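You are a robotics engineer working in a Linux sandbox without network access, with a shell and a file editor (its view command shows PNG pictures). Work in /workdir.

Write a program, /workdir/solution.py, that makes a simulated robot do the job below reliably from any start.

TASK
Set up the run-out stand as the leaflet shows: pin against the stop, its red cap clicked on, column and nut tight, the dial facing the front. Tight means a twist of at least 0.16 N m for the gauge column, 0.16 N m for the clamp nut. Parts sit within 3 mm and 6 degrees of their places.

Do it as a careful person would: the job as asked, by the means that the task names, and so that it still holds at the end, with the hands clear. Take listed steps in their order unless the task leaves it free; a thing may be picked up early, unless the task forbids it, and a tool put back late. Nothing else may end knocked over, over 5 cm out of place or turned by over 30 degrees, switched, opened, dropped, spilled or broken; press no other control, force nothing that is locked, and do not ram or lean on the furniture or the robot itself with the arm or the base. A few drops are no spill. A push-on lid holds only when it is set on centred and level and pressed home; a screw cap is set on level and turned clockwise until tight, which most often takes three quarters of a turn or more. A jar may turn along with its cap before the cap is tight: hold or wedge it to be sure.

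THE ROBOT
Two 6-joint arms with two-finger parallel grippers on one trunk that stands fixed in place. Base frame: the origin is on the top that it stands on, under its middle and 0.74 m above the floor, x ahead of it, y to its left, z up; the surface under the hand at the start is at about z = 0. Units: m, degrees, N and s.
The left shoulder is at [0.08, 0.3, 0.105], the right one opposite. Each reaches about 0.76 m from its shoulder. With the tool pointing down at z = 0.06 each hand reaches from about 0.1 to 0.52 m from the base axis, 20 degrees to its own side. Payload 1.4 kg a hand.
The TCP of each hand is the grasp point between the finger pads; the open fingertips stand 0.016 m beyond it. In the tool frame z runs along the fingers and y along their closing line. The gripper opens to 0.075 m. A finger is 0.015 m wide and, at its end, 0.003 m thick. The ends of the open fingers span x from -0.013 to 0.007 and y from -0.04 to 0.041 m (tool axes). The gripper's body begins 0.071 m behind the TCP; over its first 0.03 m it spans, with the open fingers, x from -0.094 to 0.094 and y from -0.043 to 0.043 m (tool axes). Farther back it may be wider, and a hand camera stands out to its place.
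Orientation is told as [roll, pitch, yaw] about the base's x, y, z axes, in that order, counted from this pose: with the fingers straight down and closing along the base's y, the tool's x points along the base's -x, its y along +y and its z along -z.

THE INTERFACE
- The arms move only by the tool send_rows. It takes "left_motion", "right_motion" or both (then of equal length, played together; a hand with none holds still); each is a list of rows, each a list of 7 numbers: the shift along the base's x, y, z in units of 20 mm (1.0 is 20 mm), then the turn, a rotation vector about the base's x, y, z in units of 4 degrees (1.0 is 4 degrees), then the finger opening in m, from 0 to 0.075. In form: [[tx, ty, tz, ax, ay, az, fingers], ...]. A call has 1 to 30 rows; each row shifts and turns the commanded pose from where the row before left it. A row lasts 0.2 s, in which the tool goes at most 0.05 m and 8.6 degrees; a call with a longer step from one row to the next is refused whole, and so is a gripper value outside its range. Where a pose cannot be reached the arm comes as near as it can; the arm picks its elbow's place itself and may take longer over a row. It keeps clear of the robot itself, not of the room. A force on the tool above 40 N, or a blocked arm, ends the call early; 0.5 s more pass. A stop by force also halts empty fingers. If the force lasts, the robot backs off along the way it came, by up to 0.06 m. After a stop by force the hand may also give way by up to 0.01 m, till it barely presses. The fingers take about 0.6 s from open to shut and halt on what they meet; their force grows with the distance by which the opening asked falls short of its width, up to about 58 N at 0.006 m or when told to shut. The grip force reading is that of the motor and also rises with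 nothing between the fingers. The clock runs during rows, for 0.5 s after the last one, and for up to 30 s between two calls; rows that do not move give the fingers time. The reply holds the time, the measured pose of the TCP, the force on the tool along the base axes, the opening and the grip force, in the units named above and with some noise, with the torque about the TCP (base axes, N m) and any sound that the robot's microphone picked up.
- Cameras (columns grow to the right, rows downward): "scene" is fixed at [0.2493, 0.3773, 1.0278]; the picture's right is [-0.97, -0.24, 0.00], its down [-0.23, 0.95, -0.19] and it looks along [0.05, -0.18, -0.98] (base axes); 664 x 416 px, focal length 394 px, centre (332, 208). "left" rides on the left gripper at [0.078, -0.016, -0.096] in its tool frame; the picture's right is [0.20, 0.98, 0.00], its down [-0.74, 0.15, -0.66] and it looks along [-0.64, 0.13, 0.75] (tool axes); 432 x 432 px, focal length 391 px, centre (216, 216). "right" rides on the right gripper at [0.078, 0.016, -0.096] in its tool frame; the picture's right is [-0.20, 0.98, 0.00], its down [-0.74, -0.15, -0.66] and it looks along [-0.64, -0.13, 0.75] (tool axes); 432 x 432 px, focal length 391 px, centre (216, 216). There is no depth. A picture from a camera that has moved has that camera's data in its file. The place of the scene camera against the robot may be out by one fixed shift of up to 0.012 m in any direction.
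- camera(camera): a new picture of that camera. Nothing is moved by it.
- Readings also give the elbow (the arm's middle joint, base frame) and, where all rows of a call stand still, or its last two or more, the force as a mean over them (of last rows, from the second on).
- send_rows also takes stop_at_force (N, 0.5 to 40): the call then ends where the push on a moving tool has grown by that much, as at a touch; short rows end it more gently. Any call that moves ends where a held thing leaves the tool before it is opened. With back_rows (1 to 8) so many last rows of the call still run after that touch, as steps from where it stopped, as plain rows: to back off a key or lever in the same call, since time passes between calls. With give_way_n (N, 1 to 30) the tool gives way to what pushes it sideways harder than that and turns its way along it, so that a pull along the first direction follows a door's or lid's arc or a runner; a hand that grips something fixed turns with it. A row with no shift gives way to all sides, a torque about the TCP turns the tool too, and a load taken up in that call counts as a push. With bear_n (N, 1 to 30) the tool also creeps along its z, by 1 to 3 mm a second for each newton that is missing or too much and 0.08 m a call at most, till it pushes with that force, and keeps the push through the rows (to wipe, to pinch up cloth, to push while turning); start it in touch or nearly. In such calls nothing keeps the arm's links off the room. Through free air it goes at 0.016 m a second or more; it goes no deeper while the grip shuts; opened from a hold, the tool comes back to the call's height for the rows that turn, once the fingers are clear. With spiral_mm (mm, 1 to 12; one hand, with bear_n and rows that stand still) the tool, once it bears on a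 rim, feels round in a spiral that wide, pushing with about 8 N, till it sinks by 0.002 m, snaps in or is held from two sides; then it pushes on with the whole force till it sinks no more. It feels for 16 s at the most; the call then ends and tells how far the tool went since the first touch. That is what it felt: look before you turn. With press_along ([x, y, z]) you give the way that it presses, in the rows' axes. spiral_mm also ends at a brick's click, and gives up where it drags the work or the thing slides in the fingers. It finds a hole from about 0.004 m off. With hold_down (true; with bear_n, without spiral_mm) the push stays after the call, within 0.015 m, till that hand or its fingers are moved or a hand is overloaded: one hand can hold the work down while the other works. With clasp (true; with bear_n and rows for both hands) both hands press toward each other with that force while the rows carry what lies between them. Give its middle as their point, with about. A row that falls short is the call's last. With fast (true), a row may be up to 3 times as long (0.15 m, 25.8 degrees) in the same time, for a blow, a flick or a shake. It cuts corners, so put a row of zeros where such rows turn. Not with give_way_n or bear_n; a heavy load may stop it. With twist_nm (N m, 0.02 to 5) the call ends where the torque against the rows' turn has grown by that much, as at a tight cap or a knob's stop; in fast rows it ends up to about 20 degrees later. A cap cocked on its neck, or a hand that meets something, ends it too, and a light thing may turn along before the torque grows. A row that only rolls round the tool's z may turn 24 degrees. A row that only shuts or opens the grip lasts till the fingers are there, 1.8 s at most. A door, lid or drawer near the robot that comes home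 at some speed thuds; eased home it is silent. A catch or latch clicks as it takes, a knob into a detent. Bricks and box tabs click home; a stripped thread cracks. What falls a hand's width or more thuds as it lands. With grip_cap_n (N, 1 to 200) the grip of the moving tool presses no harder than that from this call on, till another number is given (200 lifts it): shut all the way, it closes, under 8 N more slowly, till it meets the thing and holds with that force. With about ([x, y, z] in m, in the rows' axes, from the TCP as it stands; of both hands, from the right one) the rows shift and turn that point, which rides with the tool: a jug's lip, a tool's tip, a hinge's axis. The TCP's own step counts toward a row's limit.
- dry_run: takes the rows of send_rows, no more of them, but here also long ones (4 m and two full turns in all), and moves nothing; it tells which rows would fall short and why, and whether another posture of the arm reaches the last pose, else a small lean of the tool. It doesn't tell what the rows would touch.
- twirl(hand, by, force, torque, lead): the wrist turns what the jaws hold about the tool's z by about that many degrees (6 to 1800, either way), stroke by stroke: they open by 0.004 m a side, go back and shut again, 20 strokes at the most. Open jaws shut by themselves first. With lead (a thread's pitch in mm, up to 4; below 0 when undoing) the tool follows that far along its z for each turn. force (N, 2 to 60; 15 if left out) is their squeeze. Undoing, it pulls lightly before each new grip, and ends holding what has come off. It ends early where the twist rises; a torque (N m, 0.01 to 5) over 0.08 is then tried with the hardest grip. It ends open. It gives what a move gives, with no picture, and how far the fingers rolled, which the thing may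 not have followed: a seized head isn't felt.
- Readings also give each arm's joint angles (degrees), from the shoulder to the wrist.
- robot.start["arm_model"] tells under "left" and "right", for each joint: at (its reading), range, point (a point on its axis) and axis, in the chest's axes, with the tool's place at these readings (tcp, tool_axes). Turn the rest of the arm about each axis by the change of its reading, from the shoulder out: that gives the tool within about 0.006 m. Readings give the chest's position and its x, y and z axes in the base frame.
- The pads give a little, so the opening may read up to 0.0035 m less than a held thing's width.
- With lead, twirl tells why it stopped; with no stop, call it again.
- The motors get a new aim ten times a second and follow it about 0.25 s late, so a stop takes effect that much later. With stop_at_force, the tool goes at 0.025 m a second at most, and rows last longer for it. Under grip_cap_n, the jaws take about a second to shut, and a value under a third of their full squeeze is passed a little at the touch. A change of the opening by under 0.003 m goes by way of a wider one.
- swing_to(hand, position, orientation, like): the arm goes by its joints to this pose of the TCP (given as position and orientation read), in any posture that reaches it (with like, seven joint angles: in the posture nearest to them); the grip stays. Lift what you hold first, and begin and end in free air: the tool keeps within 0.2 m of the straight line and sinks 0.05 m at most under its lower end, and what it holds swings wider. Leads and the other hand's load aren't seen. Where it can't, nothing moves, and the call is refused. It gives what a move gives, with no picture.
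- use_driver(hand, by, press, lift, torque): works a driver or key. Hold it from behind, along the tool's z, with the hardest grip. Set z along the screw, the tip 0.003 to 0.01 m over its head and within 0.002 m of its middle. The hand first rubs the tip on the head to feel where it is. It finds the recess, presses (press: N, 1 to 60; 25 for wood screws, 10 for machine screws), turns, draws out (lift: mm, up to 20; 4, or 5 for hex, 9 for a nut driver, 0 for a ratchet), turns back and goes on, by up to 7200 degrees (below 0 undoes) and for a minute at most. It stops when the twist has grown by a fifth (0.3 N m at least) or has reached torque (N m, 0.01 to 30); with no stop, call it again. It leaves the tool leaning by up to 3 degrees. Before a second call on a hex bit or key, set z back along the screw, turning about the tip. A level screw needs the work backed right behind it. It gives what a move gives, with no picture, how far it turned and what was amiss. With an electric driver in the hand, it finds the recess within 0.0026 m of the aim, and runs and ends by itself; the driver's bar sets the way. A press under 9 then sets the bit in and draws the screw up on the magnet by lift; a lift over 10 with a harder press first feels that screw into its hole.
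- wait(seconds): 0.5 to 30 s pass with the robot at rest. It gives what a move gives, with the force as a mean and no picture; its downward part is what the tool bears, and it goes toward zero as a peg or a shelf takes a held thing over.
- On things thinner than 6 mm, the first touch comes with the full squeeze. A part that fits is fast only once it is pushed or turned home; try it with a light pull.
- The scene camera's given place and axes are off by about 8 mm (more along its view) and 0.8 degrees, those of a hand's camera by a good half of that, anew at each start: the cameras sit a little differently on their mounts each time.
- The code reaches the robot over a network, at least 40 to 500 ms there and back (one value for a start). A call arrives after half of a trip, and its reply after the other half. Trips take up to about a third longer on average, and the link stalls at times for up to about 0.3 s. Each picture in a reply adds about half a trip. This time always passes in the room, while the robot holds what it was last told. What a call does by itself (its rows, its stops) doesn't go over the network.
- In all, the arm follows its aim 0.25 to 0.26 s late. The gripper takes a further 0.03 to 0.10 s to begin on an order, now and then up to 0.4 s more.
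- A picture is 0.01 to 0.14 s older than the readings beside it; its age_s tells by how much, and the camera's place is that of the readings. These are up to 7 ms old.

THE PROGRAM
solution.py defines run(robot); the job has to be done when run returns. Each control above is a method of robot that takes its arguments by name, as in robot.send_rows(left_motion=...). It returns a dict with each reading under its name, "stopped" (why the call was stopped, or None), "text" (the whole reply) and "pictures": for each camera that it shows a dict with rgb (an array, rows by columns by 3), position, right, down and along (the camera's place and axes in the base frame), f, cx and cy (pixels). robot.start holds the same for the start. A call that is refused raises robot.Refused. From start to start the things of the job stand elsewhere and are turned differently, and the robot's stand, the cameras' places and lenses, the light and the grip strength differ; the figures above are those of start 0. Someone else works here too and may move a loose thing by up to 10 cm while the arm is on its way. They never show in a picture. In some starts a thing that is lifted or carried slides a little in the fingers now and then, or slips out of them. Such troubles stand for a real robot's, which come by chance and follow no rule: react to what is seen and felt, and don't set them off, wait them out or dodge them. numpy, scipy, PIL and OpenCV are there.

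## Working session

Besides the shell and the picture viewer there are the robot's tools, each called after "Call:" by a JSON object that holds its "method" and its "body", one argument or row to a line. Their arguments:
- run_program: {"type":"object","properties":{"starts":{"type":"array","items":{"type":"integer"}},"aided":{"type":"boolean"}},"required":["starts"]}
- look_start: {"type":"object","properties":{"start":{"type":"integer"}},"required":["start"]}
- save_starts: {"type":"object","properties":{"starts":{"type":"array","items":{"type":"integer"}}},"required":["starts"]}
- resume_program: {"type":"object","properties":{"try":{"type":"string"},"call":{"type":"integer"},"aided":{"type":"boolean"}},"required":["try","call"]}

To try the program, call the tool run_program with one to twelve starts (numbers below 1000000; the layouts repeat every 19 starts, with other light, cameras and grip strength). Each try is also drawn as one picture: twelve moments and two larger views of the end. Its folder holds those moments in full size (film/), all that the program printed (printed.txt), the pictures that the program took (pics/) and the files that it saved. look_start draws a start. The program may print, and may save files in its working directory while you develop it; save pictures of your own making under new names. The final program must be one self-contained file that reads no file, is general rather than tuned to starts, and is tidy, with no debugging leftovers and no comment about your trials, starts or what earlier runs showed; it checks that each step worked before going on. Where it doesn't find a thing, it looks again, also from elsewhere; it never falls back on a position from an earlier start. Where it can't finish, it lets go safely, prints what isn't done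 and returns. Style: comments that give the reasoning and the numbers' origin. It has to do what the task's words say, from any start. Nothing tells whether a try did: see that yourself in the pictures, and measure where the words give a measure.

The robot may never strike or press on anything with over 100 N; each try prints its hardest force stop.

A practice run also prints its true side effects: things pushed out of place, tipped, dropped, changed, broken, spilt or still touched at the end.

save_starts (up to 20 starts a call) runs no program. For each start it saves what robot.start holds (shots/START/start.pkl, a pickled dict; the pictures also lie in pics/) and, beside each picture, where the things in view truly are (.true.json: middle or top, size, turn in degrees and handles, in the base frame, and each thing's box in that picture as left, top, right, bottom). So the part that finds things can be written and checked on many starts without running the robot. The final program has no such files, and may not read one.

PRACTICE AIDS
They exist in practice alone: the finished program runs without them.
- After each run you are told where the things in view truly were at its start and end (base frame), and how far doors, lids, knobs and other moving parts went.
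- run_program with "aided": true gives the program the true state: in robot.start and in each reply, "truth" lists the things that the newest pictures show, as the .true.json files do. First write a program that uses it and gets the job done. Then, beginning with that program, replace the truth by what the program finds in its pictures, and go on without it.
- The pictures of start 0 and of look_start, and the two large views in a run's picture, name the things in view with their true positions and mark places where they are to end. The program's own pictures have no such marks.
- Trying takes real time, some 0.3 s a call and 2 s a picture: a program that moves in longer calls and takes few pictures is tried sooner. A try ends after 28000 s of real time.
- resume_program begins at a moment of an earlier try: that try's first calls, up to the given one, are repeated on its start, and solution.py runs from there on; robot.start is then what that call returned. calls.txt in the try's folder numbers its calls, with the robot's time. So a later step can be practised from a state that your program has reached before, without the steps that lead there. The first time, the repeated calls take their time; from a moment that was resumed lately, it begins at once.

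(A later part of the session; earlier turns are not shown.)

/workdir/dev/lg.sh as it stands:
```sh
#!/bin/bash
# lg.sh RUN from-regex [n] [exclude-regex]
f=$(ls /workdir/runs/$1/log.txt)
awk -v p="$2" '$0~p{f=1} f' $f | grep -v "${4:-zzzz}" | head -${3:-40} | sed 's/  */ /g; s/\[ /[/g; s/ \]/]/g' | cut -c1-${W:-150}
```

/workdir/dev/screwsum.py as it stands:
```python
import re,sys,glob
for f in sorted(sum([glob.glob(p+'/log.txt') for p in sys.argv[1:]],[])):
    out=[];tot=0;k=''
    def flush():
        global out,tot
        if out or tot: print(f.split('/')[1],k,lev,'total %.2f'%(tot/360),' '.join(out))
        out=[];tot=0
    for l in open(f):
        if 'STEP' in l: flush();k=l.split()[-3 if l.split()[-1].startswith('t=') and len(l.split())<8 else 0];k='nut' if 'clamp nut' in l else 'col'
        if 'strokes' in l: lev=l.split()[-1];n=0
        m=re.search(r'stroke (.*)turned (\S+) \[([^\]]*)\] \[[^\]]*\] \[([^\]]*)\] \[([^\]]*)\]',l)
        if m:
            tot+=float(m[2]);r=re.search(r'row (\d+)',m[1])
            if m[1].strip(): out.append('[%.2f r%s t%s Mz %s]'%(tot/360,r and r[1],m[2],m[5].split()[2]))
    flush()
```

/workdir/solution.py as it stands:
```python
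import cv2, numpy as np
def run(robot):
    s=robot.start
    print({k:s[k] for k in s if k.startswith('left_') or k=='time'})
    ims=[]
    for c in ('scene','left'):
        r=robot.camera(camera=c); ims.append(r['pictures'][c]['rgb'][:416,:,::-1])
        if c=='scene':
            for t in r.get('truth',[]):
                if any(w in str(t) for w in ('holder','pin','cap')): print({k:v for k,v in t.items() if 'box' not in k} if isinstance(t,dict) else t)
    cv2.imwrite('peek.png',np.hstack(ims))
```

View /workdir/runs/038_start1001/peek.png

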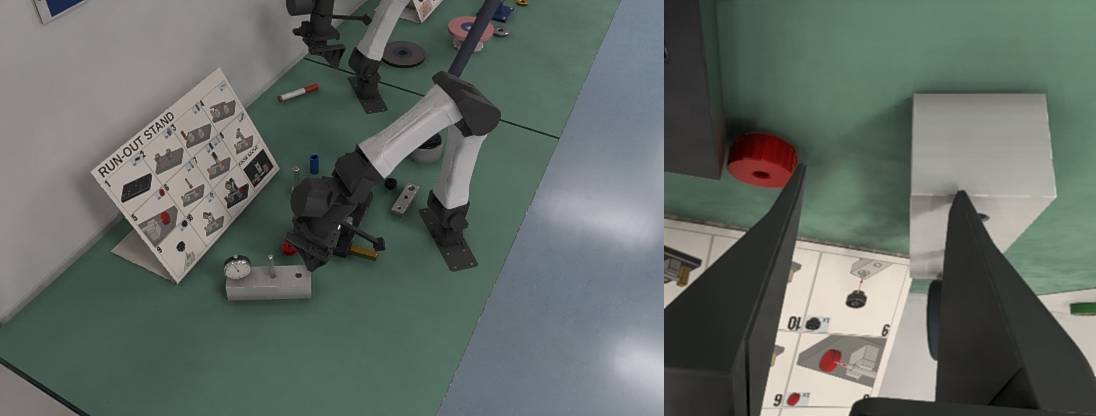

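```bash
cd /workdir; sed -n 284,298p runs/036_start1001/log.txt | cut -c1-150 | grep -v tempered; sed -n 670,686p runs/036_start1001/log.txt | cut -c1-260| grep -v tempered; echo; W=190 dev/lg.sh 036_start1008 'STEP 9' 110 'tempered|plate score|KEYS|  STOP|slide level'; python dev/screwsum.py 'runs/036_*'
```

```text
[ 455]   miss [ 5.41 -3.59 -3.78 -1.23 -1.94  0.49]
[ 462]   hold score 0.94 len 14 [-0.78  0.09  1.4  -0.12  0.21  0.16]  tilt 0.4 z 77.3 [(1, 78)] 115
[ 462]   plate score 0.69 len 51 [ 1.46  0.18 -1.2   0.33 -0.17  0.26] 116
[ 462]   miss [-0.52  1.89  1.15 -0.26 -0.06 -0.13]
[ 466]   hold score 0.94 len 14 [-0.79  0.09  1.41 -0.12  0.21  0.16]  tilt 0.5 z 78.3 [(1, 80)] 117
[ 466]   plate score 0.80 len 54 [ 0.73 -0.54 -1.8   0.09  0.05  0.16] 118
[ 466]   miss [-0.13 -0.59  0.12 -0.28 -0.26 -0.05]
[ 470]      slide level 8.4 short 6.5 [-2.4  2.1  0. ] [-0.4 -0.6  0. ] [ 0.7  0.4 -1. ]
[ 471]      slide level 6.4 short 4.4 [-0.9 -1.   0. ] [ 0.3 -0.7 -0.2] [ 4.4 -2.2 -2.3]
[ 472]      slide level 4.4 short 4.4 [-0.4 -0.4  0. ] [ 0.3 -0.5 -0.4] [-4.5  1.7  6.6]
[ 474]      slide level 2.4 short 4.0 [-0.3 -0.4  0. ] [ 0.4 -0.3 -0.4] [-6.5  3.5  7.8]
[ 475]      slide level 0.4 short 0.8 [-0.5 -0.1  0. ] [ 0.2 -0.6 -0.3] [-13.4   7.   12.9]
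[ 476]      slide level -1.6 short 0.4 [-0.5 -0.1  0. ] [ 0.2 -0.5 -0.4] [-20.9  10.   17.5]
[ 478]    KEYS {'stopped in row 1 (left hand)': 'the force on the tool passed its limit at 45 N (the readings are from after the stop); the commanded 
[ 478]    STOP stopped in row 1 (left hand): the force on the tool passed its limit at 45 N (the readings are from after the stop); the commanded pose
[1295]      slide level 36.0 short 37.7 [-0.1 -1.   0. ] [ 0.2 -0.  -0. ] [-0.1  0.1 -0.2]
[1296]      slide level 34.0 short 37.3 [ 1.  -1.3 -0. ] [ 0.3  0.4 -0.1] [-0.4 -0.1  1.2]
[1298]      slide push 5 short 36.2 [-0.9 -0.2  0. ] [ 0.  -0.3 -0.2] [ 0.   0.6 -1. ]
[1300]      slide push 5 short 35.8 [-0.9  0.5  0. ] [ 0.2 -0.4 -0.2] [-0.1 -0.3 -1.1]
[1302]      slide push 10 short 33.6 [-1.2  0.8  0. ] [ 0.  -0.2 -0.2] [-1.3  0.7  5.6]
[1304]      slide push 10 short 32.9 [ 0.9  0.9 -0. ] [ 0.1  0.2 -0.3] [-3.2  1.   8.4]
[1306]      slide push 15 short 32.5 [ 1.   1.7 -0. ] [-0.2  0.2 -0.3] [-2.6  0.6  9.8]
[1307]   hold score 0.75 len 182 [-0.01  0.04  0.06  0.49 -0.01  0.29]  tilt 0.4 z 150.4 [(4, 157)] 241
[1350]    KEYS {'the left tool went since the first touch': [-0.0015, -0.0003, -0.0018]}
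[1350]    STOP  [ 2.8 -0.7  4.1] 0.0554
[1352]      slide level 27.1 short 31.9 [-0.6 -1.5  0. ] [0.1 0.5 0.3] [-2.5  1.6  9.4]
[1354]      slide push 5 short 31.7 [-1.2 -0.5  0. ] [ 0.  -0.3  0.2] [ 1.9 -0.8  3.7]
[1356]    KEYS {'left hand out of reach, approached as far as the arm can': "row 1 (row 1: the arm would meet the robot's body; short by 0.004 m and 1.0 degrees)"}
[1356]    STOP left hand out of reach, approached as far as the arm can [-3.3  1.7 12.6] 0.0554
[1356] STEP 10 dial gauge the arm did not get through: left hand out of reach, approached as far as the arm can t=1541
[1363] STEP 10 dial gauge the arm cannot bring the dial gauge to its place t=1544
[1373]   set down [285.9 202.3  66.2] [ -0.2  -0.1 -96.5] False cost 7

[881] STEP 9 clamp nut t=1141
[882] plan clamp nut direct 1.9
[885] pick clamp nut [0. 0. 20.] [180. 0. 180.] [-66. -3. 107. 72. 3. 5.]
[886] sight clamp nut score 0.85 len 109 [-3.43 -0.09 -0.33 0.02 0.32 -0.12] 162
[891] gripped 0.0298 52.7 [-1.18 0.06 -1.05 -0.08 0.56 0.14]
[893] hold score 0.78 len 78 [0.99 0.59 -1.09 -0.1 -1.46 0.03] tilt 0.9 z 23.4 [(0, 23)] 163
[903] hold score 0.79 len 78 [0.15 -0.01 -0.17 -0.02 -0.07 -0.] tilt 0.4 z 136.2 [(1, 138)] 164
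[903] plate score 0.81 len 676 [0.59 0.34 -0.31 -0.05 0.02 0.19] 165
[903] tempered [0.61 0.36 -0.26 -0.04 0.02 0.15]
[903] miss [0.65 -2.72 -8.96 0.08 0.12 -0.03]
[909] hold score 0.82 len 79 [0.11 -0.01 -0.15 -0.01 0.06 -0.] tilt 0.3 z 126.8 [(1, 128)] 166
[909] plate score 0.81 len 623 [1.33 0.58 -0.24 0.05 0.16 -0.23] 167
[909] tempered [1.38 0.51 -0.33 0.01 0.09 -0.19]
[909] miss [-0.32 -0.83 0.46 0.13 0.16 -0.15]
[911] slide level 8.8 short 9.0 [-0.6 -0.4 0.] [-0. -0. 0.2] [-0.1 0.1 1.1]
[912] slide level 6.8 short 5.7 [-1.1 -0.6 0.] [-0. -0.2 0.2] [-0.6 -0.2 0.9]
[914] slide level 4.8 short 4.6 [-0.9 -0.4 0.] [-0. -0. 0.1] [0. 0.9 6.7]
[915] slide level 2.8 short 4.3 [-1. -0.8 0.] [0. 0. 0.2] [1.5 1.2 9.6]
[917] slide level 0.8 short 3.7 [-1.1 -0.4 0.] [0.2 0. 0.] [0.5 1.1 11.7]
[917] insert clamp nut 0 short 3.7 False
[918] strokes 192 12 level 3.7
[929] stroke turned 191 [6.7 -1.2 4.] [0.6 2.2 169.3] [-0.3 -0.5 11.6] [-0.01 0.12 0.08]
[932] KEYS {'heard': 'thud'}
[937] closed on 0.0001
[938] STEP 9 clamp nut the clamp nut is not where it was t=1216
[976] rank clamp nut 2 21 [0.61, 0.57, 0.52, 0.5] [356.4 218.9 42.9] [-179.9 0.1 -180.]
[1013] rank clamp nut 2 22 [0.58, 0.49, 0.48, 0.46] [352.5 218.2 42.6] [180. -0. 179.9]
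[1013] found clamp nut [352. 218. 32.] TRUE [([0.371, 0.21, 0.033], 129.0, 180)] 168
[1013] sight clamp nut score 0.70 len 107 [2.22 -0.67 0.32 -0.05 0.08 0.08] 169
[1013] truly [([0.371, 0.21, 0.033], 129.0, 180)]
[1027] plan clamp nut direct inf via 30.1 86
[1040] pick clamp nut [-7.1 0. 3.6] [0. 40. 0.] [11. 38. 69. 98. 31. -45.]
[1041] sight clamp nut score 0.64 len 116 [0.54 1.18 0.22 0.1 0.34 -0.1] 170
[1049] gripped 0.0301 52.8 [-1.68 -1.15 1.98 0.09 -0.3 -0.13]
[1051] hold score 0.62 len 95 [1.15 0.35 -0.2 -0.4 3.08 -0.2] tilt 176.8 z 45.5 [(179, 44)] 171
[1063] set down [265.4 463.4 19.9] [180. 76.7 150.] True cost 26
[1064] hold score 0.68 len 90 [0.07 -0.11 0.02 -0.07 0.36 -0.1] tilt 103.5 z 31.2 [(100, 31)] 172
[1070] slide level 2.0 short 2.9 [-0.8 0.1 0.] [-0.3 0.4 0.1] [-0.5 -0.8 0.2]
[1071] slide level -0.0 short 0.5 [-1.2 -0.4 0.] [-0.3 0.4 0.1] [0.6 -0.4 0.9]
[1073] slide level -2.0 short -0.3 [0.3 -0.8 0.] [-0. 0.6 0.2] [-1.7 -1.5 5.7]
[1076] plan clamp nut direct 6.4
[1080] pick clamp nut [-6.1 0. 18.5] [180. 60. 180.] [14. 27. 82. 89. -18. 36.]
[1081] sight clamp nut score 0.18 len 82 [0.01 1.43 -3.45 1.99 3.49 0.1] 173
[1081] sight clamp nut score 0.38 len 103 [-1.15 -3.35 -22.12 -6.34 1.76 0.08] 174
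[1081] STEP 9 clamp nut the clamp nut is not where it was t=1359
[1092] rank clamp nut 2 21 [0.79, 0.6, 0.59, 0.59] [249. 477. 0.] [-0.1 0.1 0.]
[1092] found clamp nut [249. 477. 10.] TRUE [([0.269, 0.469, 0.01], 74.0, 0)] 175
[1092] sight clamp nut score 0.86 len 110 [-0.39 1.61 -0.15 -0.02 0.13 0.1] 176
[1093] truly [([0.269, 0.469, 0.01], 74.0, 0)]
[1093] plan clamp nut direct 2.0
[1097] pick clamp nut [0. 0. 20.] [180. 0. 180.] [44. 9. 95. 73. 3. -5.]
[1098] sight clamp nut score 0.87 len 109 [-1.2 -0.13 -0.33 0.08 0.13 0.01] 177
[1102] gripped 0.0309 53.1 [-0.24 0.98 0.02 0.02 0.24 0.12]
[1104] hold score 0.83 len 76 [0.47 0.25 -0.09 -0.58 -0.92 0.] tilt 0.7 z 23.1 [(0, 23)] 178
[1112] hold score 0.84 len 75 [0.01 0.05 0. -0.24 -0.1 0.] tilt 0.8 z 137.8 [(1, 138)] 179
[1112] plate score 0.80 len 654 [1.53 0.92 -0.25 0.03 0.16 -0.13] 180
[1112] tempered [1.57 0.85 -0.38 0.01 0.09 -0.11]
[1112] miss [1.74 -1.58 -10.56 -0.31 -0.3 -0.04]
[1117] hold score 0.84 len 75 [0.03 0.03 -0.01 -0.06 -0.15 0.] tilt 0.3 z 127.4 [(1, 128)] 181
[1118] plate score 0.79 len 623 [0.44 -0.08 -0.12 0.05 0.15 0.07] 182
[1118] tempered [0.51 -0.1 -0.1 0.01 0.1 0.06]
[1118] miss [-1.01 0.93 0.17 0.01 0.11 0.21]
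[1120] slide level 8.5 short 7.2 [1. 0.2 -0.] [-0.4 0.2 0.2] [1.8 -0.1 0.4]
[1122] slide level 6.5 short 5.6 [0.7 0.7 -0.] [-0.3 0.2 -0.] [3.1 -0.7 0.5]
[1124] slide level 4.5 short 5.2 [0.5 0.1 -0.] [-0.3 0.2 0.] [5.4 -0.7 7.4]
[1126] slide level 2.5 short 4.7 [0.5 -0. -0.] [-0.3 0.4 0.] [3.5 1.1 11.3]
[1126] insert clamp nut 0 short 4.7 False
[1128] strokes 192 12 level 4.7
[1139] stroke turned 190 [1.2 -0.9 3.4] [0.6 0.2 169.7] [-4. 0.3 8.] [-0.53 -0.37 0.03]
[1159] stroke turned 202 [1.7 -1.1 2.8] [0.9 0.6 169.7] [-0.7 1.1 2.6] [-0.37 -0.11 0.03]
[1185] stroke turned 202 [1.5 -1. 2.3] [0.8 0.5 170.1] [0.1 1. 1.8] [-0.43 -0.38 0.07]
[1207] stroke turned 202 [1.7 -1.6 1.6] [0.9 0.4 170.1] [-1.4 1.5 0.4] [-0.57 -0.37 0.05]
[1230] stroke turned 202 [2.1 -0.9 1.] [1. 0.5 169.5] [-1. -0.3 5.1] [-0.28 0.04 0.05]
[1249] stroke turned 203 [2.4 -1.3 0.1] [0.8 0.4 169.3] [-0.2 0.7 3.1] [-0.26 -0.33 0.03]
[1272] stroke turned 203 [0.8 -1. -0.8] [1.1 0.3 169.4] [0.2 1. 3.5] [-0.3 0.06 0.02]
[1299] stroke turned 202 [2.2 -1.1 -1.4] [1.1 0.3 169.5] [0.4 0.5 2.2] [-0.31 0.04 0.05]
[1328] stroke turned 203 [1.5 -0.8 -0.7] [1. 0.4 169.4] [0.9 0.5 2.9] [-0.12 0.03 0.04]
[1349] KEYS {'stopped in row 13 (left hand)': 'the torque grew by the amount asked; the commanded pose is now the measured one'}
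[1349] STOP stopped in row 13 (left hand): the torque grew by the amount asked; the commanded pose is now the measured one [1.9 0.4 2.2] 0.0308
[1349] stroke stopped in row 13 (left hand): the torque grew by the amount turned 82 [0.2 1.6 0.6] [-0. -0.2 -69.8] [1.9 0.4 2.2] [-0.03 0.17 -0.28]
[1364] KEYS {'stopped in row 3 (left hand)': 'the torque grew by the amount asked; the commanded pose is now the measured one'}
[1364] STOP stopped in row 3 (left hand): the torque grew by the amount asked; the commanded pose is now the measured one [3.8 1.7 5.2] 0.0299
[1364] stroke stopped in row 3 (left hand): the torque grew by the amount turned 7 [1.5 0.5 0.2] [0.3 -0.1 5.] [3.8 1.7 5.2] [0.21 0.45 -0.33]
[1375] plate score 0.83 len 195 [0.95 1.6 0.27 0.36 -0.39 -0.33] 183
[1376] tempered [0.64 1.13 0.59 0.24 -0.16 -0.15]
[1376] seat clamp nut score 0.88 len 97 off 0.9 [-0.01 -0.03 -0.89 -0.45 -0.12 -0.] 184
[1379] plate score 0.81 len 840 [-0.65 0.15 -1.16 -0.17 -0.58 -0.02] 185
[1379] tempered [-1.03 -0.39 -0.57 -0.14 -0.33 0.15]
[1379] seat vee block score 0.89 len 136 off 0.9 [-0.04 -0.29 -1.25 -2.42 0.45 -0.2] 186
[1379] plate score 0.81 len 840 [-0.65 0.15 -1.16 -0.17 -0.58 -0.02] 187
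[1379] tempered [-1.03 -0.39 -0.57 -0.14 -0.33 0.15]
[1379] seat vee block score 0.78 len 174 off 0.6 [-0.12 0.3 0.23 0.03 -0.56 -0.31] 188
[1379] plate score 0.81 len 840 [-0.65 0.15 -1.16 -0.17 -0.58 -0.02] 189
[1379] tempered [-1.03 -0.39 -0.57 -0.14 -0.33 0.15]
[1380] seat end stop score 0.85 len 75 off 0.9 [0.67 0.13 -0.79 -0.3 -0.32 0.72] 190
[1380] plate score 0.81 len 840 [-0.65 0.15 -1.16 -0.17 -0.58 -0.02] 191
[1380] tempered [-1.03 -0.39 -0.57 -0.14 -0.33 0.15]
[1380] seat test pin score 0.91 len 91 off 0.8 [-0.25 0.02 -0.42 -0.35 0.41 0.] 192
[1385] doubtful [4]
[1389] plate score 0.78 len 530 [-0.23 1.12 0.49 0.46 -0.22 0.23] 193
[1389] tempered [-0.29 0.89 0.58 0.29 -0.14 0.19]
[1389] seat red cap score 0.86 len 80 off 1.0 [0.08 -0.13 0.51 0.81 -1.34 -0.09] 194
[1393] plate score 0.80 len 822 [0.16 1.97 0.64 0.29 0.49 0.18] 195
[1393] tempered [0.61 1.78 0.74 0.26 0.29 0.13]
[1393] seat red cap score 0.91 len 93 off 0.7 [0.11 0.04 0.68 0.2 -0.27 0.02] 196
[1393] located red cap 2 [0.26 0.1 0.57 0.58 -0.8 0.18] TRUE [0.6 -0.6 -0.1]/-90/90 [-49.0, -22.0]
[1393] STEP 10 dial gauge t=1670
[1397] plate score 0.81 len 712 [-0.11 1.27 -0.09 0.23 -0.57 -0.07] 197
[1397] tempered [-0.53 0.74 0.28 0.13 -0.3 0.09]
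[1397] seat gauge arm score 0.82 len 181 off 2.1 [0.05 0.39 1.26 -1.05 -0.03 0.51] 198
036_start1000 col 7.1 total 0.45 
036_start1000 col 3.3 total 4.00 [3.99 r8 t42 Mz -0.21] [4.00 r3 t4 Mz -0.18]
036_start1000 nut 3.1 total 5.26 [5.24 r11 t68 Mz -0.08] [5.26 r3 t9 Mz -0.25]
036_start1001 col 5.6 total 4.04 [4.03 r9 t50 Mz -0.09] [4.04 r3 t6 Mz -0.18]
036_start1001 nut 4.8 total 5.27 [5.26 r4 t20 Mz -0.08] [5.27 r3 t2 Mz -0.31]
036_start1008 col 3.9 total 3.98 [3.95 r8 t49 Mz -0.22] [3.98 r3 t9 Mz -0.31]
036_start1008 nut 3.7 total 0.53 
036_start1008 nut 4.7 total 5.27 [5.25 r13 t82 Mz -0.28] [5.27 r3 t7 Mz -0.33]
```

```bash
cd /workdir && cp tmp/final_b.py solution.py && wc -l src/*.py && cat src/h_fitter.py
```

```text
   277 src/a_geometry.py
   227 src/b_parts.py
   172 src/c_arm.py
   226 src/d_view.py
   420 src/e_hand.py
   209 src/f_bench.py
   371 src/g_finder.py
   696 src/h_fitter.py
   149 src/i_job.py
  2747 total


# ---------------------------------------------------------------- picking up and fitting

BACK = at(0, 0, -45)        # from here the camera sees a part just beyond the fingertips
PLAY = 0.02                 # how much wider than a part the fingers come to it
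HOVER = 0.014               # the gap at which a part is first held over its place


def leeway(kind, seat):
    """The covariance of where a fitted part may be."""
    swing = carried(at(0, -STUD) @ seat)[:, 5] * 3 * DEG * (kind in SWINGING)
    return in_axes(doubt(1 + 2.5 * kind.way, 2), seat[:3, :3]) + np.outer(swing, swing)


def give(kind):
    """How far off a fitted part may look. Those in a socket can only lean a little, or else stand 6 mm too high."""
    return 0.003 if kind in (VEE, STOP, ROD, SLEEVE) else 0.002


class Planner:
    """Finds grips that serve at both ends of a carry, and rests for a change of grip where there are none."""
    REGRIP = 5.0        # the cost of one more carry

    def __init__(self, bench, thing, grips):
        self.bench, self.thing, self.kind, self.grips = bench, thing, thing.kind, grips
        self.poses, self.widths, self.liking = map(np.array, zip(*grips))
        self.space = functools.cache(lambda gap: bench.space(min(gap, OPEN), False, [thing]))

    def access(self, place, play, through=True):
        """For each grip and each turn of the part, what it costs to have the hand on it at a place.

        With through, the way in and out counts too, and whether the camera sees the part from there.
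        """
        poses = place.pose @ self.kind.turns @ self.poses[:, None]
        costs, out = np.full(poses.shape[:2], np.inf), (place.depth + HOVER) * place.way
        level = 0.75 if self.kind is ARM else 0.6       # how far the closing line may be from level, as a sine
        for width in set(self.widths):
            space = self.space(width + play)
            ok = (self.widths == width)[:, None] & (poses[..., 2, 2] < 0.1) & (abs(poses[..., 2, 1]) < level)
            costs[ok] = space.cost(poses[ok][:, None])
            ok &= costs < np.inf
            if through and ok.any():
                T, survey = poses[ok], self.bench.survey
                costs[ok] += space.cost(np.stack([shifted(T, out / 2), shifted(T, out), T @ at(0, 0, -22), T @ BACK], 1))
                costs[ok] += 1.5 * space.obstacles.hides(T[:, :3, 3], (T @ BACK @ survey.mount)[:, :3, 3])
                costs[ok] += 0.3 * abs(survey.motor_joints(T)[:, 4:]).sum(1)
        return costs

    def seating(self, goal):
        """The same for the part's final place; what is screwed on needs room for a long clockwise stroke."""
        costs = self.access(goal, PLAY / 2)
        if self.kind in SCREWED:
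            free = self.access(goal, PLAY, False) < 2
            run = np.cumprod([np.roll(free, steps, 1) for steps in range(12)], 0).sum(0)
            costs += np.where(run > 3, 0.7 * (12 - run), np.inf)
        return costs

    def releases(self, rest):
        """The poses in which a part may be let go to come to a rest: just so, a little higher, or leaning."""
        if rest.depth or rest.ends is not None:
            return [rest]
        pose = rest.pose
        places = [rest, rest._replace(pose=shifted(pose, 0.004 * Z), cost=rest.cost + 4, ends=pose)]
        points, middle = apply(pose, np.concatenate(self.kind.shape.corners)), apply(pose, self.kind.balance)
        base = points[points[:, 2] < 0.0015]
        for side in np.r_[pose[:3, :3].T, -pose[:3, :3].T] if len(base) else ():
            edge = base[(base @ side).argmax()]
            reach = (edge - middle) @ side
            # It stays 12 degrees short of tipping over that edge, and its middle falls 2 cm at the most.
            lean = min(np.arctan2(reach, middle[2]) / DEG - 12, np.arctan2(0.02, reach) / DEG, 45)
            if abs(side[2]) < 0.1 and lean > 8:
                R = about(unit(np.cross(Z, side)), lean)
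                leaning = frame(R, edge - R @ edge) @ pose
                lift = -apply(leaning, np.concatenate(self.kind.shape.corners))[:, 2].min()
                places.append(Place(shifted(leaning, lift * Z), cost=rest.cost + 4, ends=pose))
        return places

    def rests(self, setting, loosely):
        """The rests from which the part can get to its place, each at the cost of that.

        With them come the costs of each grip for the next leg. Loosely counts on more than the exact rests.
        """
        rests = self.bench.rests(self.thing)
        holds = np.array([self.access(rest, PLAY).min(1) for rest in rests]).reshape(len(rests), len(self.grips))
        takes, puts = holds + 0.5 * self.liking + self.REGRIP, holds + np.array([rest.cost for rest in rests])[:, None]
        onward, eased = (takes + setting).min(1), set()
        for _ in range(5):      # rests from which the place is reached in one leg, in two, and so on
            for i in [i for i in np.argsort(onward + 50 * np.isin(range(len(rests)), list(eased))) if onward[i] < np.inf][:14 * loosely]:
                if i not in eased:
                    puts[i] = np.min([self.access(place, PLAY / 2).min(1) + place.cost for place in self.releases(rests[i])], 0)
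                    eased.add(i)
            leg = (puts + onward[:, None]).min(0, initial=np.inf)
            onward = np.minimum(onward, (takes + leg).min(1))
        return [rest._replace(cost=rest.cost + cost) for rest, cost in zip(rests, onward) if cost < np.inf], leg

    def setting(self, goal):
        return self.seating(goal).min(1) + self.liking

    def first_leg(self, start, goal):
        """The rests to choose from if the part cannot go straight to its place, and the picks that get it there.

        A pick is a grip, a turn of the part as it lies, and the fingers' play; the best comes first.
        """
        plays, setting = (PLAY, 0.35 * PLAY), self.setting(goal)
        taking = np.array([self.access(start, play) + 3 * (play < PLAY) for play in plays])
        least, rests, leg = taking.min((0, 2)), [], setting
        for loosely, fair in (False, self.REGRIP + 3), (True, 6 * self.REGRIP):
            if (least + leg).min() > fair and least.min() < np.inf:
                places, costs = self.rests(setting, loosely)
                if (least + costs + 0.5 * self.liking).min() < (least + leg).min():
                    rests, leg = places, costs + 0.5 * self.liking
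        log(' plan', self.kind.name, 'direct %.1f' % (least + setting).min(), *(['via %.1f' % (least + leg).min(), len(rests)] if rests else []))  #dbg
        if (least + leg).min() == np.inf:       # from somewhere else it may go better
            rests, leg = None, self.liking
        total = taking + leg[:, None]
        order = zip(*np.unravel_index(np.argsort(total, None)[:40], total.shape))
        return rests, [(self.grips[g], self.kind.turns[i], plays[p]) for p, g, i in order if total[p, g, i] < np.inf]

    def pushed(self, point, way):
        """The poses that the part passes on the table while a fingertip takes a point of it along a way."""
        poses, step = [self.bench.pose(self.thing)], way / 6
        for _ in range(6):
            middle = apply(poses[-1], self.kind.balance)
            lever = (apply(poses[-1] @ inv(poses[0]), point) - middle) * [1, 1, 0]
            # The table's friction resists a turn as if it acted at some 0.6 of the part's radius.
            spin = np.cross(lever, step) / (lever @ lever + (0.6 * self.kind.radius) ** 2)
            poses.append(frame(turn(spin), middle + step - np.cross(spin, lever)) @ shifted(poses[-1], -middle))
        return poses

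    def shoves(self):
        """Pushes that open up grips, the surest first: the tool's first and last pose, and where the part ends."""
        bench, shape, pose = self.bench, self.kind.shape, self.bench.pose(self.thing)
        points, middle = shape_balls(shape, pose)[:, :3], apply(pose, self.kind.balance)
        floor, around, beside, options = max(0, points[:, 2].min()), bench.space(0), self.space(0), []
        points[:, 2] = np.maximum(points[:, 2], floor + 0.012)      # so that what it lies on counts as no obstacle
        along = unit(max(pose[:3, :3].T, key=lambda axis: np.ptp(points[:, :2] @ axis[:2])) * [1, 1, 0])
        tips = np.array([frame(about(Z, bearing(middle - bench.hand.arm.foot)) @ about(Y, -lean) @ about(Z, roll) @ DOWN)
                         for roll in range(-90, 91, 30) for lean in (0, 20, 40)]) @ at(0, 0, -FINGER[0, 0])
        for heading, end, length in itertools.product(range(0, 360, 30), (-0.35, 0, 0.35), (0.02, 0.035, 0.05)):
            way = about(Z, heading) @ along
            ray = middle + end * np.ptp(points @ along) * along - np.arange(0.1, 0, -0.001)[:, None] * way
            gaps = shape.distance(apply(inv(pose), ray))
            i = (gaps < 0.001).argmax()
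            first = shifted(tips, [*(ray[i] - 0.014 * way)[:2], np.clip(middle[2], floor + 0.006, floor + 0.009)])
            last = shifted(first, (0.011 + length) * way)
            costs = around.cost(np.stack([first @ BACK, first @ at(0, 0, -20), first], 1), 0.004)
            costs += beside.cost(np.stack([(first + last) / 2, last, last @ BACK], 1), 0.004)
            if i < 4 or costs.min() == np.inf:
                continue
            # The fingertip may meet it 4 mm to either side, and slides along a face that it meets at a slant.
            tracks = [self.pushed(ray[i] + side * np.cross(Z, way), length * way) for side in (-0.004, 0.004)]
            room = [beside.obstacles.distance(apply(T @ inv(pose), points)).min() for track in tracks for T in track]
            if min(room) > min(room[0], 0.003) - 0.001:
                grips = min(np.exp(-self.access(Place(track[-1]), PLAY).min(1) / 3).sum() for track in tracks)
                costs += 30 * length - 2 * np.log(min(grips, 6) + 0.001) + 6 * (1 - (gaps[i - 4] - gaps[i]) / 0.004)
                options += [(costs[j], first[j], last[j], between(tracks[0][-1], tracks[1][-1], 0.5)) for j in np.argsort(costs)[:4]]
        return [option[1:] for option in sorted(options, key=lambda option: option[0])[:60] if option[0] < np.inf]


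class Fitter:
    """Takes a part from where it is to its place."""
    PITCH = 0.00125         # of the M8 threads
    TWIST = {COLUMN: 0.25, NUT: 0.3}    # well over what is asked; on the column's shaft the pads slip at about 0.3
    STROKE = 204            # degrees that the 30 rows of one call turn

    def __init__(self, bench):
        self.bench, self.hand, self.survey = bench, bench.hand, bench.survey
        self.looked_for = None      # the part that a search has just found; a fainter match will do for it
        self.first_hold = None      # how the part lay in the fingers as they closed, or in its clearest picture since
        self.clearest = None        # that picture, and the match in it
        self.exit = None            # the straight way out of the tight place that the hand is in
        self.capped = False         # once the cap has clicked on, a pull at it would take the pin along

    def withdraw(self):
        exit, self.exit = self.exit, None
        if exit is not None:
            self.hand.line(exit, 0.006)
        self.hand.resume()

    def grasp(self, thing, picks, out):
        """Close the fingers on a part, by the first of the picks that the arm can get to."""
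        bench, hand = self.bench, self.hand
        bench.watch()
        for grip, turn, play in picks:
            T, gap = bench.pose(thing) @ turn @ grip.pose, min(OPEN, grip.width + play)
            space, hand.opening = bench.space(max(gap, hand.gap)), gap
            if space.go(T @ BACK, then=[shifted(T, out), T]):
                break
        else:
            raise Cornered(thing)
        log(' pick', thing.kind.name, show(grip.pose), (hand.q / DEG).round())  #dbg
        just_found, self.looked_for = thing is self.looked_for, None
        least = bench.GOOD - 0.05 if just_found else bench.SURE
        for _ in range(3):
            view = hand.look()
            if bench.sunk(thing) and any(bench.sight(view, holder) for holder in bench.loose(HOLDER)):
                least = bench.FAINT     # upright steel mirrors the mat, but the holder tells where it is
            view = bench.unexplained(view, thing)
            match = bench.sight(view, thing, least) or bench.sight(view, thing, bench.SURE, 7)
            if not match and thing.kind is COLUMN:      # its shaft mirrors the mat, and nothing near fits better
                match = bench.sight(view, thing)
            if not match and not (just_found and bench.hidden(view, thing)):
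                raise Missing(thing)
            pose = (self.survey.camera(view.q) @ match.pose if match else bench.pose(thing)) @ turn
            T = pose @ grip.pose
            if np.linalg.norm((T @ BACK)[:3, 3] - hand.tool[:3, 3]) < 0.008:
                break
            hand.line(T @ BACK)
        bench.watch(view)
        self.exit = T @ BACK
        hand.line(shifted(T @ at(0, 0, -5), 0.005 * Z))
        hand.settle(shifted(T, 0.004 * Z), within=0.0008)       # leaning fingertips would wedge on the mat
        hand.line(T, 0.002)
        hold = inv(hand.tool) @ pose
        self.close(thing, grip.width)
        log('  gripped', hand.gap, hand.reply[hand.side + '_grip_force'], six(offset(inv(grip.pose), hold)))  #dbg
        # The pads centre the part and square it up, but leave it as it was in their own plane.
        slid = offset(np.eye(4), hold @ grip.pose) * [1, 0, 1, 0, 1, 0]
        bench.held, self.clearest = thing, None
        bench.hold = self.first_hold = nudge(np.eye(4), slid) @ inv(grip.pose)
        self.exit = shifted(T, out)

    def close(self, thing, width):
        """Shut the fingers, and make sure by their opening that the part is between them."""
        hand, gap = self.hand, self.hand.opening
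        hand.grip(0)
        if not -0.005 < hand.gap - width < 0.002:
            log('  closed on', hand.gap)  #dbg
            hand.grip(gap)
            raise Missing(thing)
        hand.width = width

    def open(self, play=PLAY / 2):
        """Take the push off and let go; the map then has the part where the fingers had it."""
        bench, hand = self.bench, self.hand
        tool, width, hand.width = hand.tool, hand.width, None
        hand.line(tool)
        hand.grip(width + play)
        bench.enter(bench.held, tool @ bench.hold, doubt(1.5, 1.5))
        bench.held, self.exit = None, tool @ BACK

    def draw_out(self, depth):
        """Lift the held part out of the holder; if it jams and takes the holder along, put both back."""
        hand, gripped, name = self.hand, self.hand.tool, self.bench.held.kind.name
        for rise in 0.012, depth + HOVER:
< truncated lines 258-462 >
...))
                home = shifted(hand.tool, -((hand.tool @ bench.hold - pose)[:3, 3] @ way) * way)
                self.slide(home, way, kind.depth, 15, enough)
                short = seen_short()
            log('  insert', kind.name, attempt, 'short %.1f' % (short / MM), hand.snapped)  #dbg
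            if short < enough + 0.0005:
                return pose @ inv(bench.hold)
            hand.line(hand.tool)
            self.exit = shifted(hand.tool, max(0.004, kind.depth + 0.008 - short) * way)
            self.withdraw()
        raise Setback('the %s does not go into its place' % kind.name)

    def click_on(self, seat):
        """Push the cap over the pin's end until it snaps.

        The camera looks down on it and so tells its height worst; that is tried out in steps of the chamfer's width.
        """
        hand, depth = self.hand, CAP.depth
        for steps in (0, 1, -1), (-2, 2, 0, -3):
            seen, way = self.line_up(seat, depth + 0.004)
            for step in steps:
                home = shifted(seen, (0.0007 + 0.0025 * step) * Z)      # the hand sinks a little as it advances
                self.exit = shifted(home, (depth + 0.008) * way)
                hand.settle(shifted(home, (depth + 0.003) * way), self.bench.hold[:3, 3])
                # A hard push against the pin's face would only lever the stop out of its socket.
                entered = self.slide(home, way, depth, 10, 0.003) < 0.003
                if entered and not hand.snapped:        # it snaps at about 15 N; till then the arm bends
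                    self.slide(home, way, 0, 25, -0.012)
                log('  insert red cap', step, entered, hand.snapped)  #dbg
                if hand.snapped:
                    self.capped = True
                    return
                hand.line(shifted(hand.tool, 0.004 * way))
                if entered:
                    raise Setback('the cap does not click')
        raise Setback('the cap does not go over the pin')

    def push_home(self, out):
        """Push the capped pin, which has slid that far out, back against the stop with the shut fingertips."""
        bench, hand = self.bench, self.hand
        face = bench.pose(bench.plate) @ dict(STEPS)[CAP] @ frame(p=2 * CAP.middle)
        tips = np.array([face @ turn @ frame(about(Y, tilt) @ DOWN) @ at(0, 0, -FINGER[0, 0])
                         for turn in CAP.turns for tilt in (-60, -45, -30, 30, 45, 60)])
        first, last = shifted(tips, (out + 0.008) * face[:3, 2]), shifted(tips, -0.002 * face[:3, 2])     # more would tilt the stop
        space = bench.space(0, but=[thing for thing in bench.things if thing.kind in (PIN, CAP)])
        costs = space.cost(np.stack([first @ BACK, first, last], 1)) + abs(self.survey.motor_joints(last)[:, 4:]).sum(1)
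        for i in [i for i in np.argsort(costs)[:8] if costs[i] < np.inf]:
            space, hand.opening = bench.space(), 0
            if space.go(first[i] @ BACK, then=[last[i]]):
                log('  push home %.1f' % (out / MM), show(inv(face) @ last[i]))  #dbg
                self.exit = first[i] @ BACK
                hand.settle(first[i], within=0.001)
                hand.line(last[i], 0.002)
                log('   pushed', hand.force)  #dbg
                hand.line(first[i], 0.003)
                return self.withdraw()

    def screw(self, axis):
        """Turn the held part clockwise about the z of its seat, stroke by stroke, until it is tight."""
        bench, hand, thing, hold, width = self.bench, self.hand, self.bench.held, self.bench.hold, self.hand.width

        def tool(degrees, level):
            return axis @ frame(about(Z, degrees), level * Z) @ inv(hold)

        def arc(start, end, level, lead=0.0):
            turns = np.linspace(start, end, 2 + int(abs(end - start) / 7))[1:]
            return self.survey.motor_joints(np.array([tool(a, level + lead * (a - start) / 360) for a in turns]))

        level, steps = apply(inv(axis), apply(hand.tool, hold[:3, 3]))[2], np.arange(6, self.STROKE + 1, 6)
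        space = bench.space(width + PLAY, False, [thing])
        forth, back = (np.cumprod(space.cost(np.array([[tool(sense * a, level), tool(sense * a, 0)] for a in steps])) < 2.5).sum() * 6
                       for sense in (-1, 1))
        while forth > 0 and hand.objection(arc(0, -forth, level)):
            forth -= 12
        back = min(back, self.STROKE - forth)
        while back > 0 and hand.objection(arc(0, back, level)):
            back -= 12
        log('  strokes', forth, back, 'level %.1f' % (level / MM))  #dbg
        start, total, press, stopped, tight = 0, 0, 0.003, '', False
        while not tight and total < 10 * 360 and forth + back > 40:     # neither thread has more than six turns
            try:
                before, twist = stopped, self.TWIST[thing.kind]
                stopped = hand.follow(arc(start, -forth, level - press, self.PITCH), twist_nm=twist) or ''
                now = inv(axis) @ hand.tool @ hold
                turned = (start - bearing(now[:3, 0]) + 30) % 360 - 30
                # Friction in the wrist stops a stroke now and then. At the seat the stop comes again at once
                # with the next grip, and the part holds against the hand as that eases back.
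                tight = 'torque' in before and 'torque' in stopped and turned < 28 and hand.moment[2] < -0.12
                log('   stroke', stopped[:60], 'turned %.0f' % turned, show(now), hand.force, hand.moment)  #dbg
            finally:        # what is on its thread cannot be drawn out
                self.open(0.014)
            hand.resume()
            level, press, total = max(0, level - self.PITCH * turned / 360), 0.0015, total + max(turned, 60)
            hand.must(arc(start - turned, 0 if tight else back, level))
            self.exit, start = hand.tool @ BACK, back
            if not tight:
                hand.settle(tool(start, level), hold[:3, 3], 0.001, 2)
                self.close(thing, width)
                bench.held = thing
        if not tight:
            self.open()
            raise Setback('the %s does not get tight' % thing.kind.name)

    def measure(self, view, thing, seat):
        """The match of a part that should be at a seat, with its pose on the plate, and how far off that looks."""
        kind = thing.kind
        plate = inv(self.survey.camera(view.q)) @ self.plate_here(view, SWINGING)
        match = view.match(kind.shape, plate @ seat, leeway(kind, seat), self.bench.screens(view, [thing]))
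        if match: log('  seat', kind.name, 'score %.2f len %d' % (match.score, match.length), 'off %.1f' % (view.apart(kind.shape, plate @ seat, match.pose) / MM), six(offset(plate @ seat, match.pose)), snap('seat', view, [(kind.shape, match.pose)]))  #dbg
        if match and match.score > self.bench.SURE:
            return match._replace(pose=inv(plate) @ match.pose), view.apart(kind.shape, plate @ seat, match.pose)
        return None, np.inf

    def locate(self, thing, seat):
        """A part's pose on the plate from pictures of either side, or None if they do not show it.

        For a part without play it is enough that one picture shows it at its seat.
        """
        bench, kind = self.bench, thing.kind
        weight, pulls, firm = np.linalg.inv(leeway(kind, seat)), [], kind not in (*SWINGING, CAP)
        for heading in [None] * (firm and kind not in SCREWED) + [-45, 45]:      # from above, a height does not show
            middle = apply(bench.pose(bench.plate) @ seat, kind.middle)
            view = self.hand.look() if heading is None else bench.inspect(middle, heading, 55, 0.19 + kind.radius)
            match, off = self.measure(view, thing, seat) if view else (None, np.inf)
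            if firm and off < give(kind):
                return seat
            if match and heading:
                soften = np.linalg.inv(np.eye(6) + match.H @ doubt(0.5, 0.4))      # the plate is only seen so well
                weight = weight + soften @ match.H
                pulls.append(soften @ (match.b + match.H @ offset(seat, match.pose)))
        if pulls: log('  located', kind.name, len(pulls), six(np.linalg.solve(weight, sum(pulls))), judge_one(bench, kind), [t[1] for k in SCREWED for t in true(k) or []])  #dbg
        return nudge(seat, np.linalg.solve(weight, sum(pulls))) if pulls else None

    def confirm(self, thing, seat):
        """See that a part sits at its seat, with a margin to the 3 mm and 6 degrees that are allowed.

        False if it took a push to get it there.
        """
        bench, kind, seen = self.bench, thing.kind, self.locate(thing, seat)
        slid = kind is CAP and seen is not None and seen[0, 3] - seat[0, 3] > 0.0014
        if slid:
            self.push_home(seen[0, 3] - seat[0, 3])
            seen = self.locate(thing, seat)
        if seen is None:
            thing.seat = None
            raise Missing(thing)
        # The dial leans by some degrees in its hole whatever is done, which leaves less for a turn about its stem.
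        shift, swing = (seen - seat)[:3] @ [*kind.middle, 1], np.linalg.norm(offset(seat, seen)[3:] * [1, 1, 1 + (kind is DIAL)])
        # Nothing lies deeper than its seat, and the pin no farther in than the stop lets it.
        shift = np.linalg.norm([max(0, shift[0]) if kind is CAP else shift[0], shift[1], max(0, shift[2])])
        if kind is ARM and shift < 0.006:       # its play is centred later, with the dial
            thing.seat = seen
        elif shift < (0.0018 if kind is DIAL else 0.0025) and swing < 5.5 * DEG:
            thing.seat = seat
        else:
            bench.enter(thing, bench.pose(bench.plate) @ seen, doubt(1, 1.5))
            raise Setback('the %s does not sit right' % kind.name)
        return not slid

    def centre(self, goal):
        """Swing the gauge arm by the dial in it until it looks straight, and let go with the tool at a pose.

        The wrist is so soft that it takes a slowly growing push to overcome the arm's friction.
        """
        bench, hand, arm = self.bench, self.hand, self.bench.gauge_arm()
        stem, along = apply(bench.hold, 0.032 * Z), bench.pose(bench.plate)[:3, 0]      # where it sits in the hole
        goal, force = shifted(goal, (hand.tool - goal)[2, 3] * Z), 0.0
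        for _ in range(20):
            hand.press(goal, stem, force * along)
            match, _ = self.measure(hand.look(), arm, arm.seat)
            # Where the camera does not show the arm, the readings have to do; they miss a dial that tilts in its hole.
            off = apply(match.pose, ARM_FRONT)[0] if match else (apply(hand.tool, stem) - apply(goal, stem)) @ along
            arm.seat = at(0, STUD, 0, about(Z, off / MM / (STUD - PIN_LINE) / DEG)) @ at(0, -STUD) @ dict(STEPS)[ARM]
            log('     centre %.2f off %.1f' % (force, off / MM), bool(match), six(difference(goal, hand.tool)), hand.force, judge_one(bench, ARM))  #dbg
            if abs(off) < 0.0007 or abs(force) > 10:
                break
            force -= np.sign(off) * np.clip(250 * abs(off), 0.4, 1)     # a newton moves the hand by 2 mm at the most
        hand.line(goal, 0.002)
        self.open()

    def goal(self, kind, seat):
        plate = self.bench.pose(self.bench.plate)
        return Place(plate @ seat, plate[:3, :3] @ kind.way, kind.depth)

    def put_away(self, seat):
        """Lay the held part down where it can be taken anew."""
        thing = self.bench.held
        planner = Planner(self.bench, thing, thing.kind.grips)
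        self.set_down(planner.rests(planner.setting(self.goal(thing.kind, seat)), False)[0])

    def take(self, thing, goal):
        """Get a part into the hand, with a grip that serves at its place; False if it was finished where it sat."""
        bench, hand, kind = self.bench, self.hand, thing.kind
        for _ in range(6):
            start, away = Place(bench.pose(thing), Z, bench.sunk(thing)), difference(goal.pose, bench.pose(thing))[:3]
            along = away @ goal.way
            partly_in = np.linalg.norm(away - along * goal.way) < 0.012 and -0.006 < along < goal.depth + 0.004
            if partly_in:
                start = Place(start.pose, goal.way, goal.depth - along)
            rests, picks = Planner(bench, thing, kind.grips).first_leg(start, goal)
            self.grasp(thing, picks, (start.depth + HOVER) * start.way)
            gripped = hand.tool
            if partly_in and kind in SCREWED and self.slide(shifted(gripped, 0.008 * Z), -Z) > 0.003:       # a light pull
                hand.line(gripped)
                self.screw(frame(about(Z, bearing(bench.pose(thing)[:3, 0])), [*bench.pose(thing)[:2, 3], goal.pose[2, 3]]))
                return False
            if partly_in and kind is DIAL and along < 0.003 and alike(kind, start.pose, goal.pose, 0.022):
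                self.centre(goal.pose @ inv(bench.hold))
                return False
            if start.depth and not partly_in:
                self.draw_out(start.depth)
            self.withdraw()
            if kind is ROD and start.depth:     # close over its hole, the rim would be taken for its foot
                bench.space().go(shifted(hand.tool, 0.03 * Z))
            self.check_hold(hand.look())
            if rests == []:
                return True
            self.set_down(bench.rests(thing) if rests is None else rests)
        raise Setback('no grip serves for the ' + kind.name)

    def fit(self, thing, seat):
        """Get a part to its seat, from wherever it lies or from the hand."""
        bench, hand, kind = self.bench, self.hand, thing.kind
        if kind is DIAL and not bench.held:     # the nut has dragged the gauge arm round
            arm = bench.gauge_arm()
            seen = self.locate(arm, arm.seat)
            arm.seat = arm.seat if seen is None else seen
        out, *across = (inv(bench.pose(bench.plate)) @ bench.pose(thing) - seat)[:3, 3]
        if self.capped and kind in (PIN, CAP) and not bench.held and -0.004 < out < 0.04 and np.hypot(*across) < 0.005:
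            self.push_home(max(out, 0))
        elif bench.held or self.take(thing, self.goal(kind, seat)):
            # The pin comes down clear of the stop, the dial where the gauge arm's hole is; then they are moved across.
            aside = bench.swing() if kind is DIAL else 0.003 * (kind is PIN)
            seat = seat @ self.bring([self.goal(kind, shifted(seat, aside * X))], True)[1]
            home = self.click_on(seat) if kind is CAP else self.insert(shifted(seat, aside * X))
            along = bench.pose(bench.plate)[:3, 0]
            if kind in SCREWED:
                self.screw(home @ bench.hold)
            elif kind is DIAL:
                self.centre(shifted(home, -aside * along))
            else:
                if kind is PIN:
                    self.slide(shifted(hand.tool, -aside * along), along, 0, 5, -0.006)
                self.open()
        self.withdraw()
        self.confirm(thing, seat)
```

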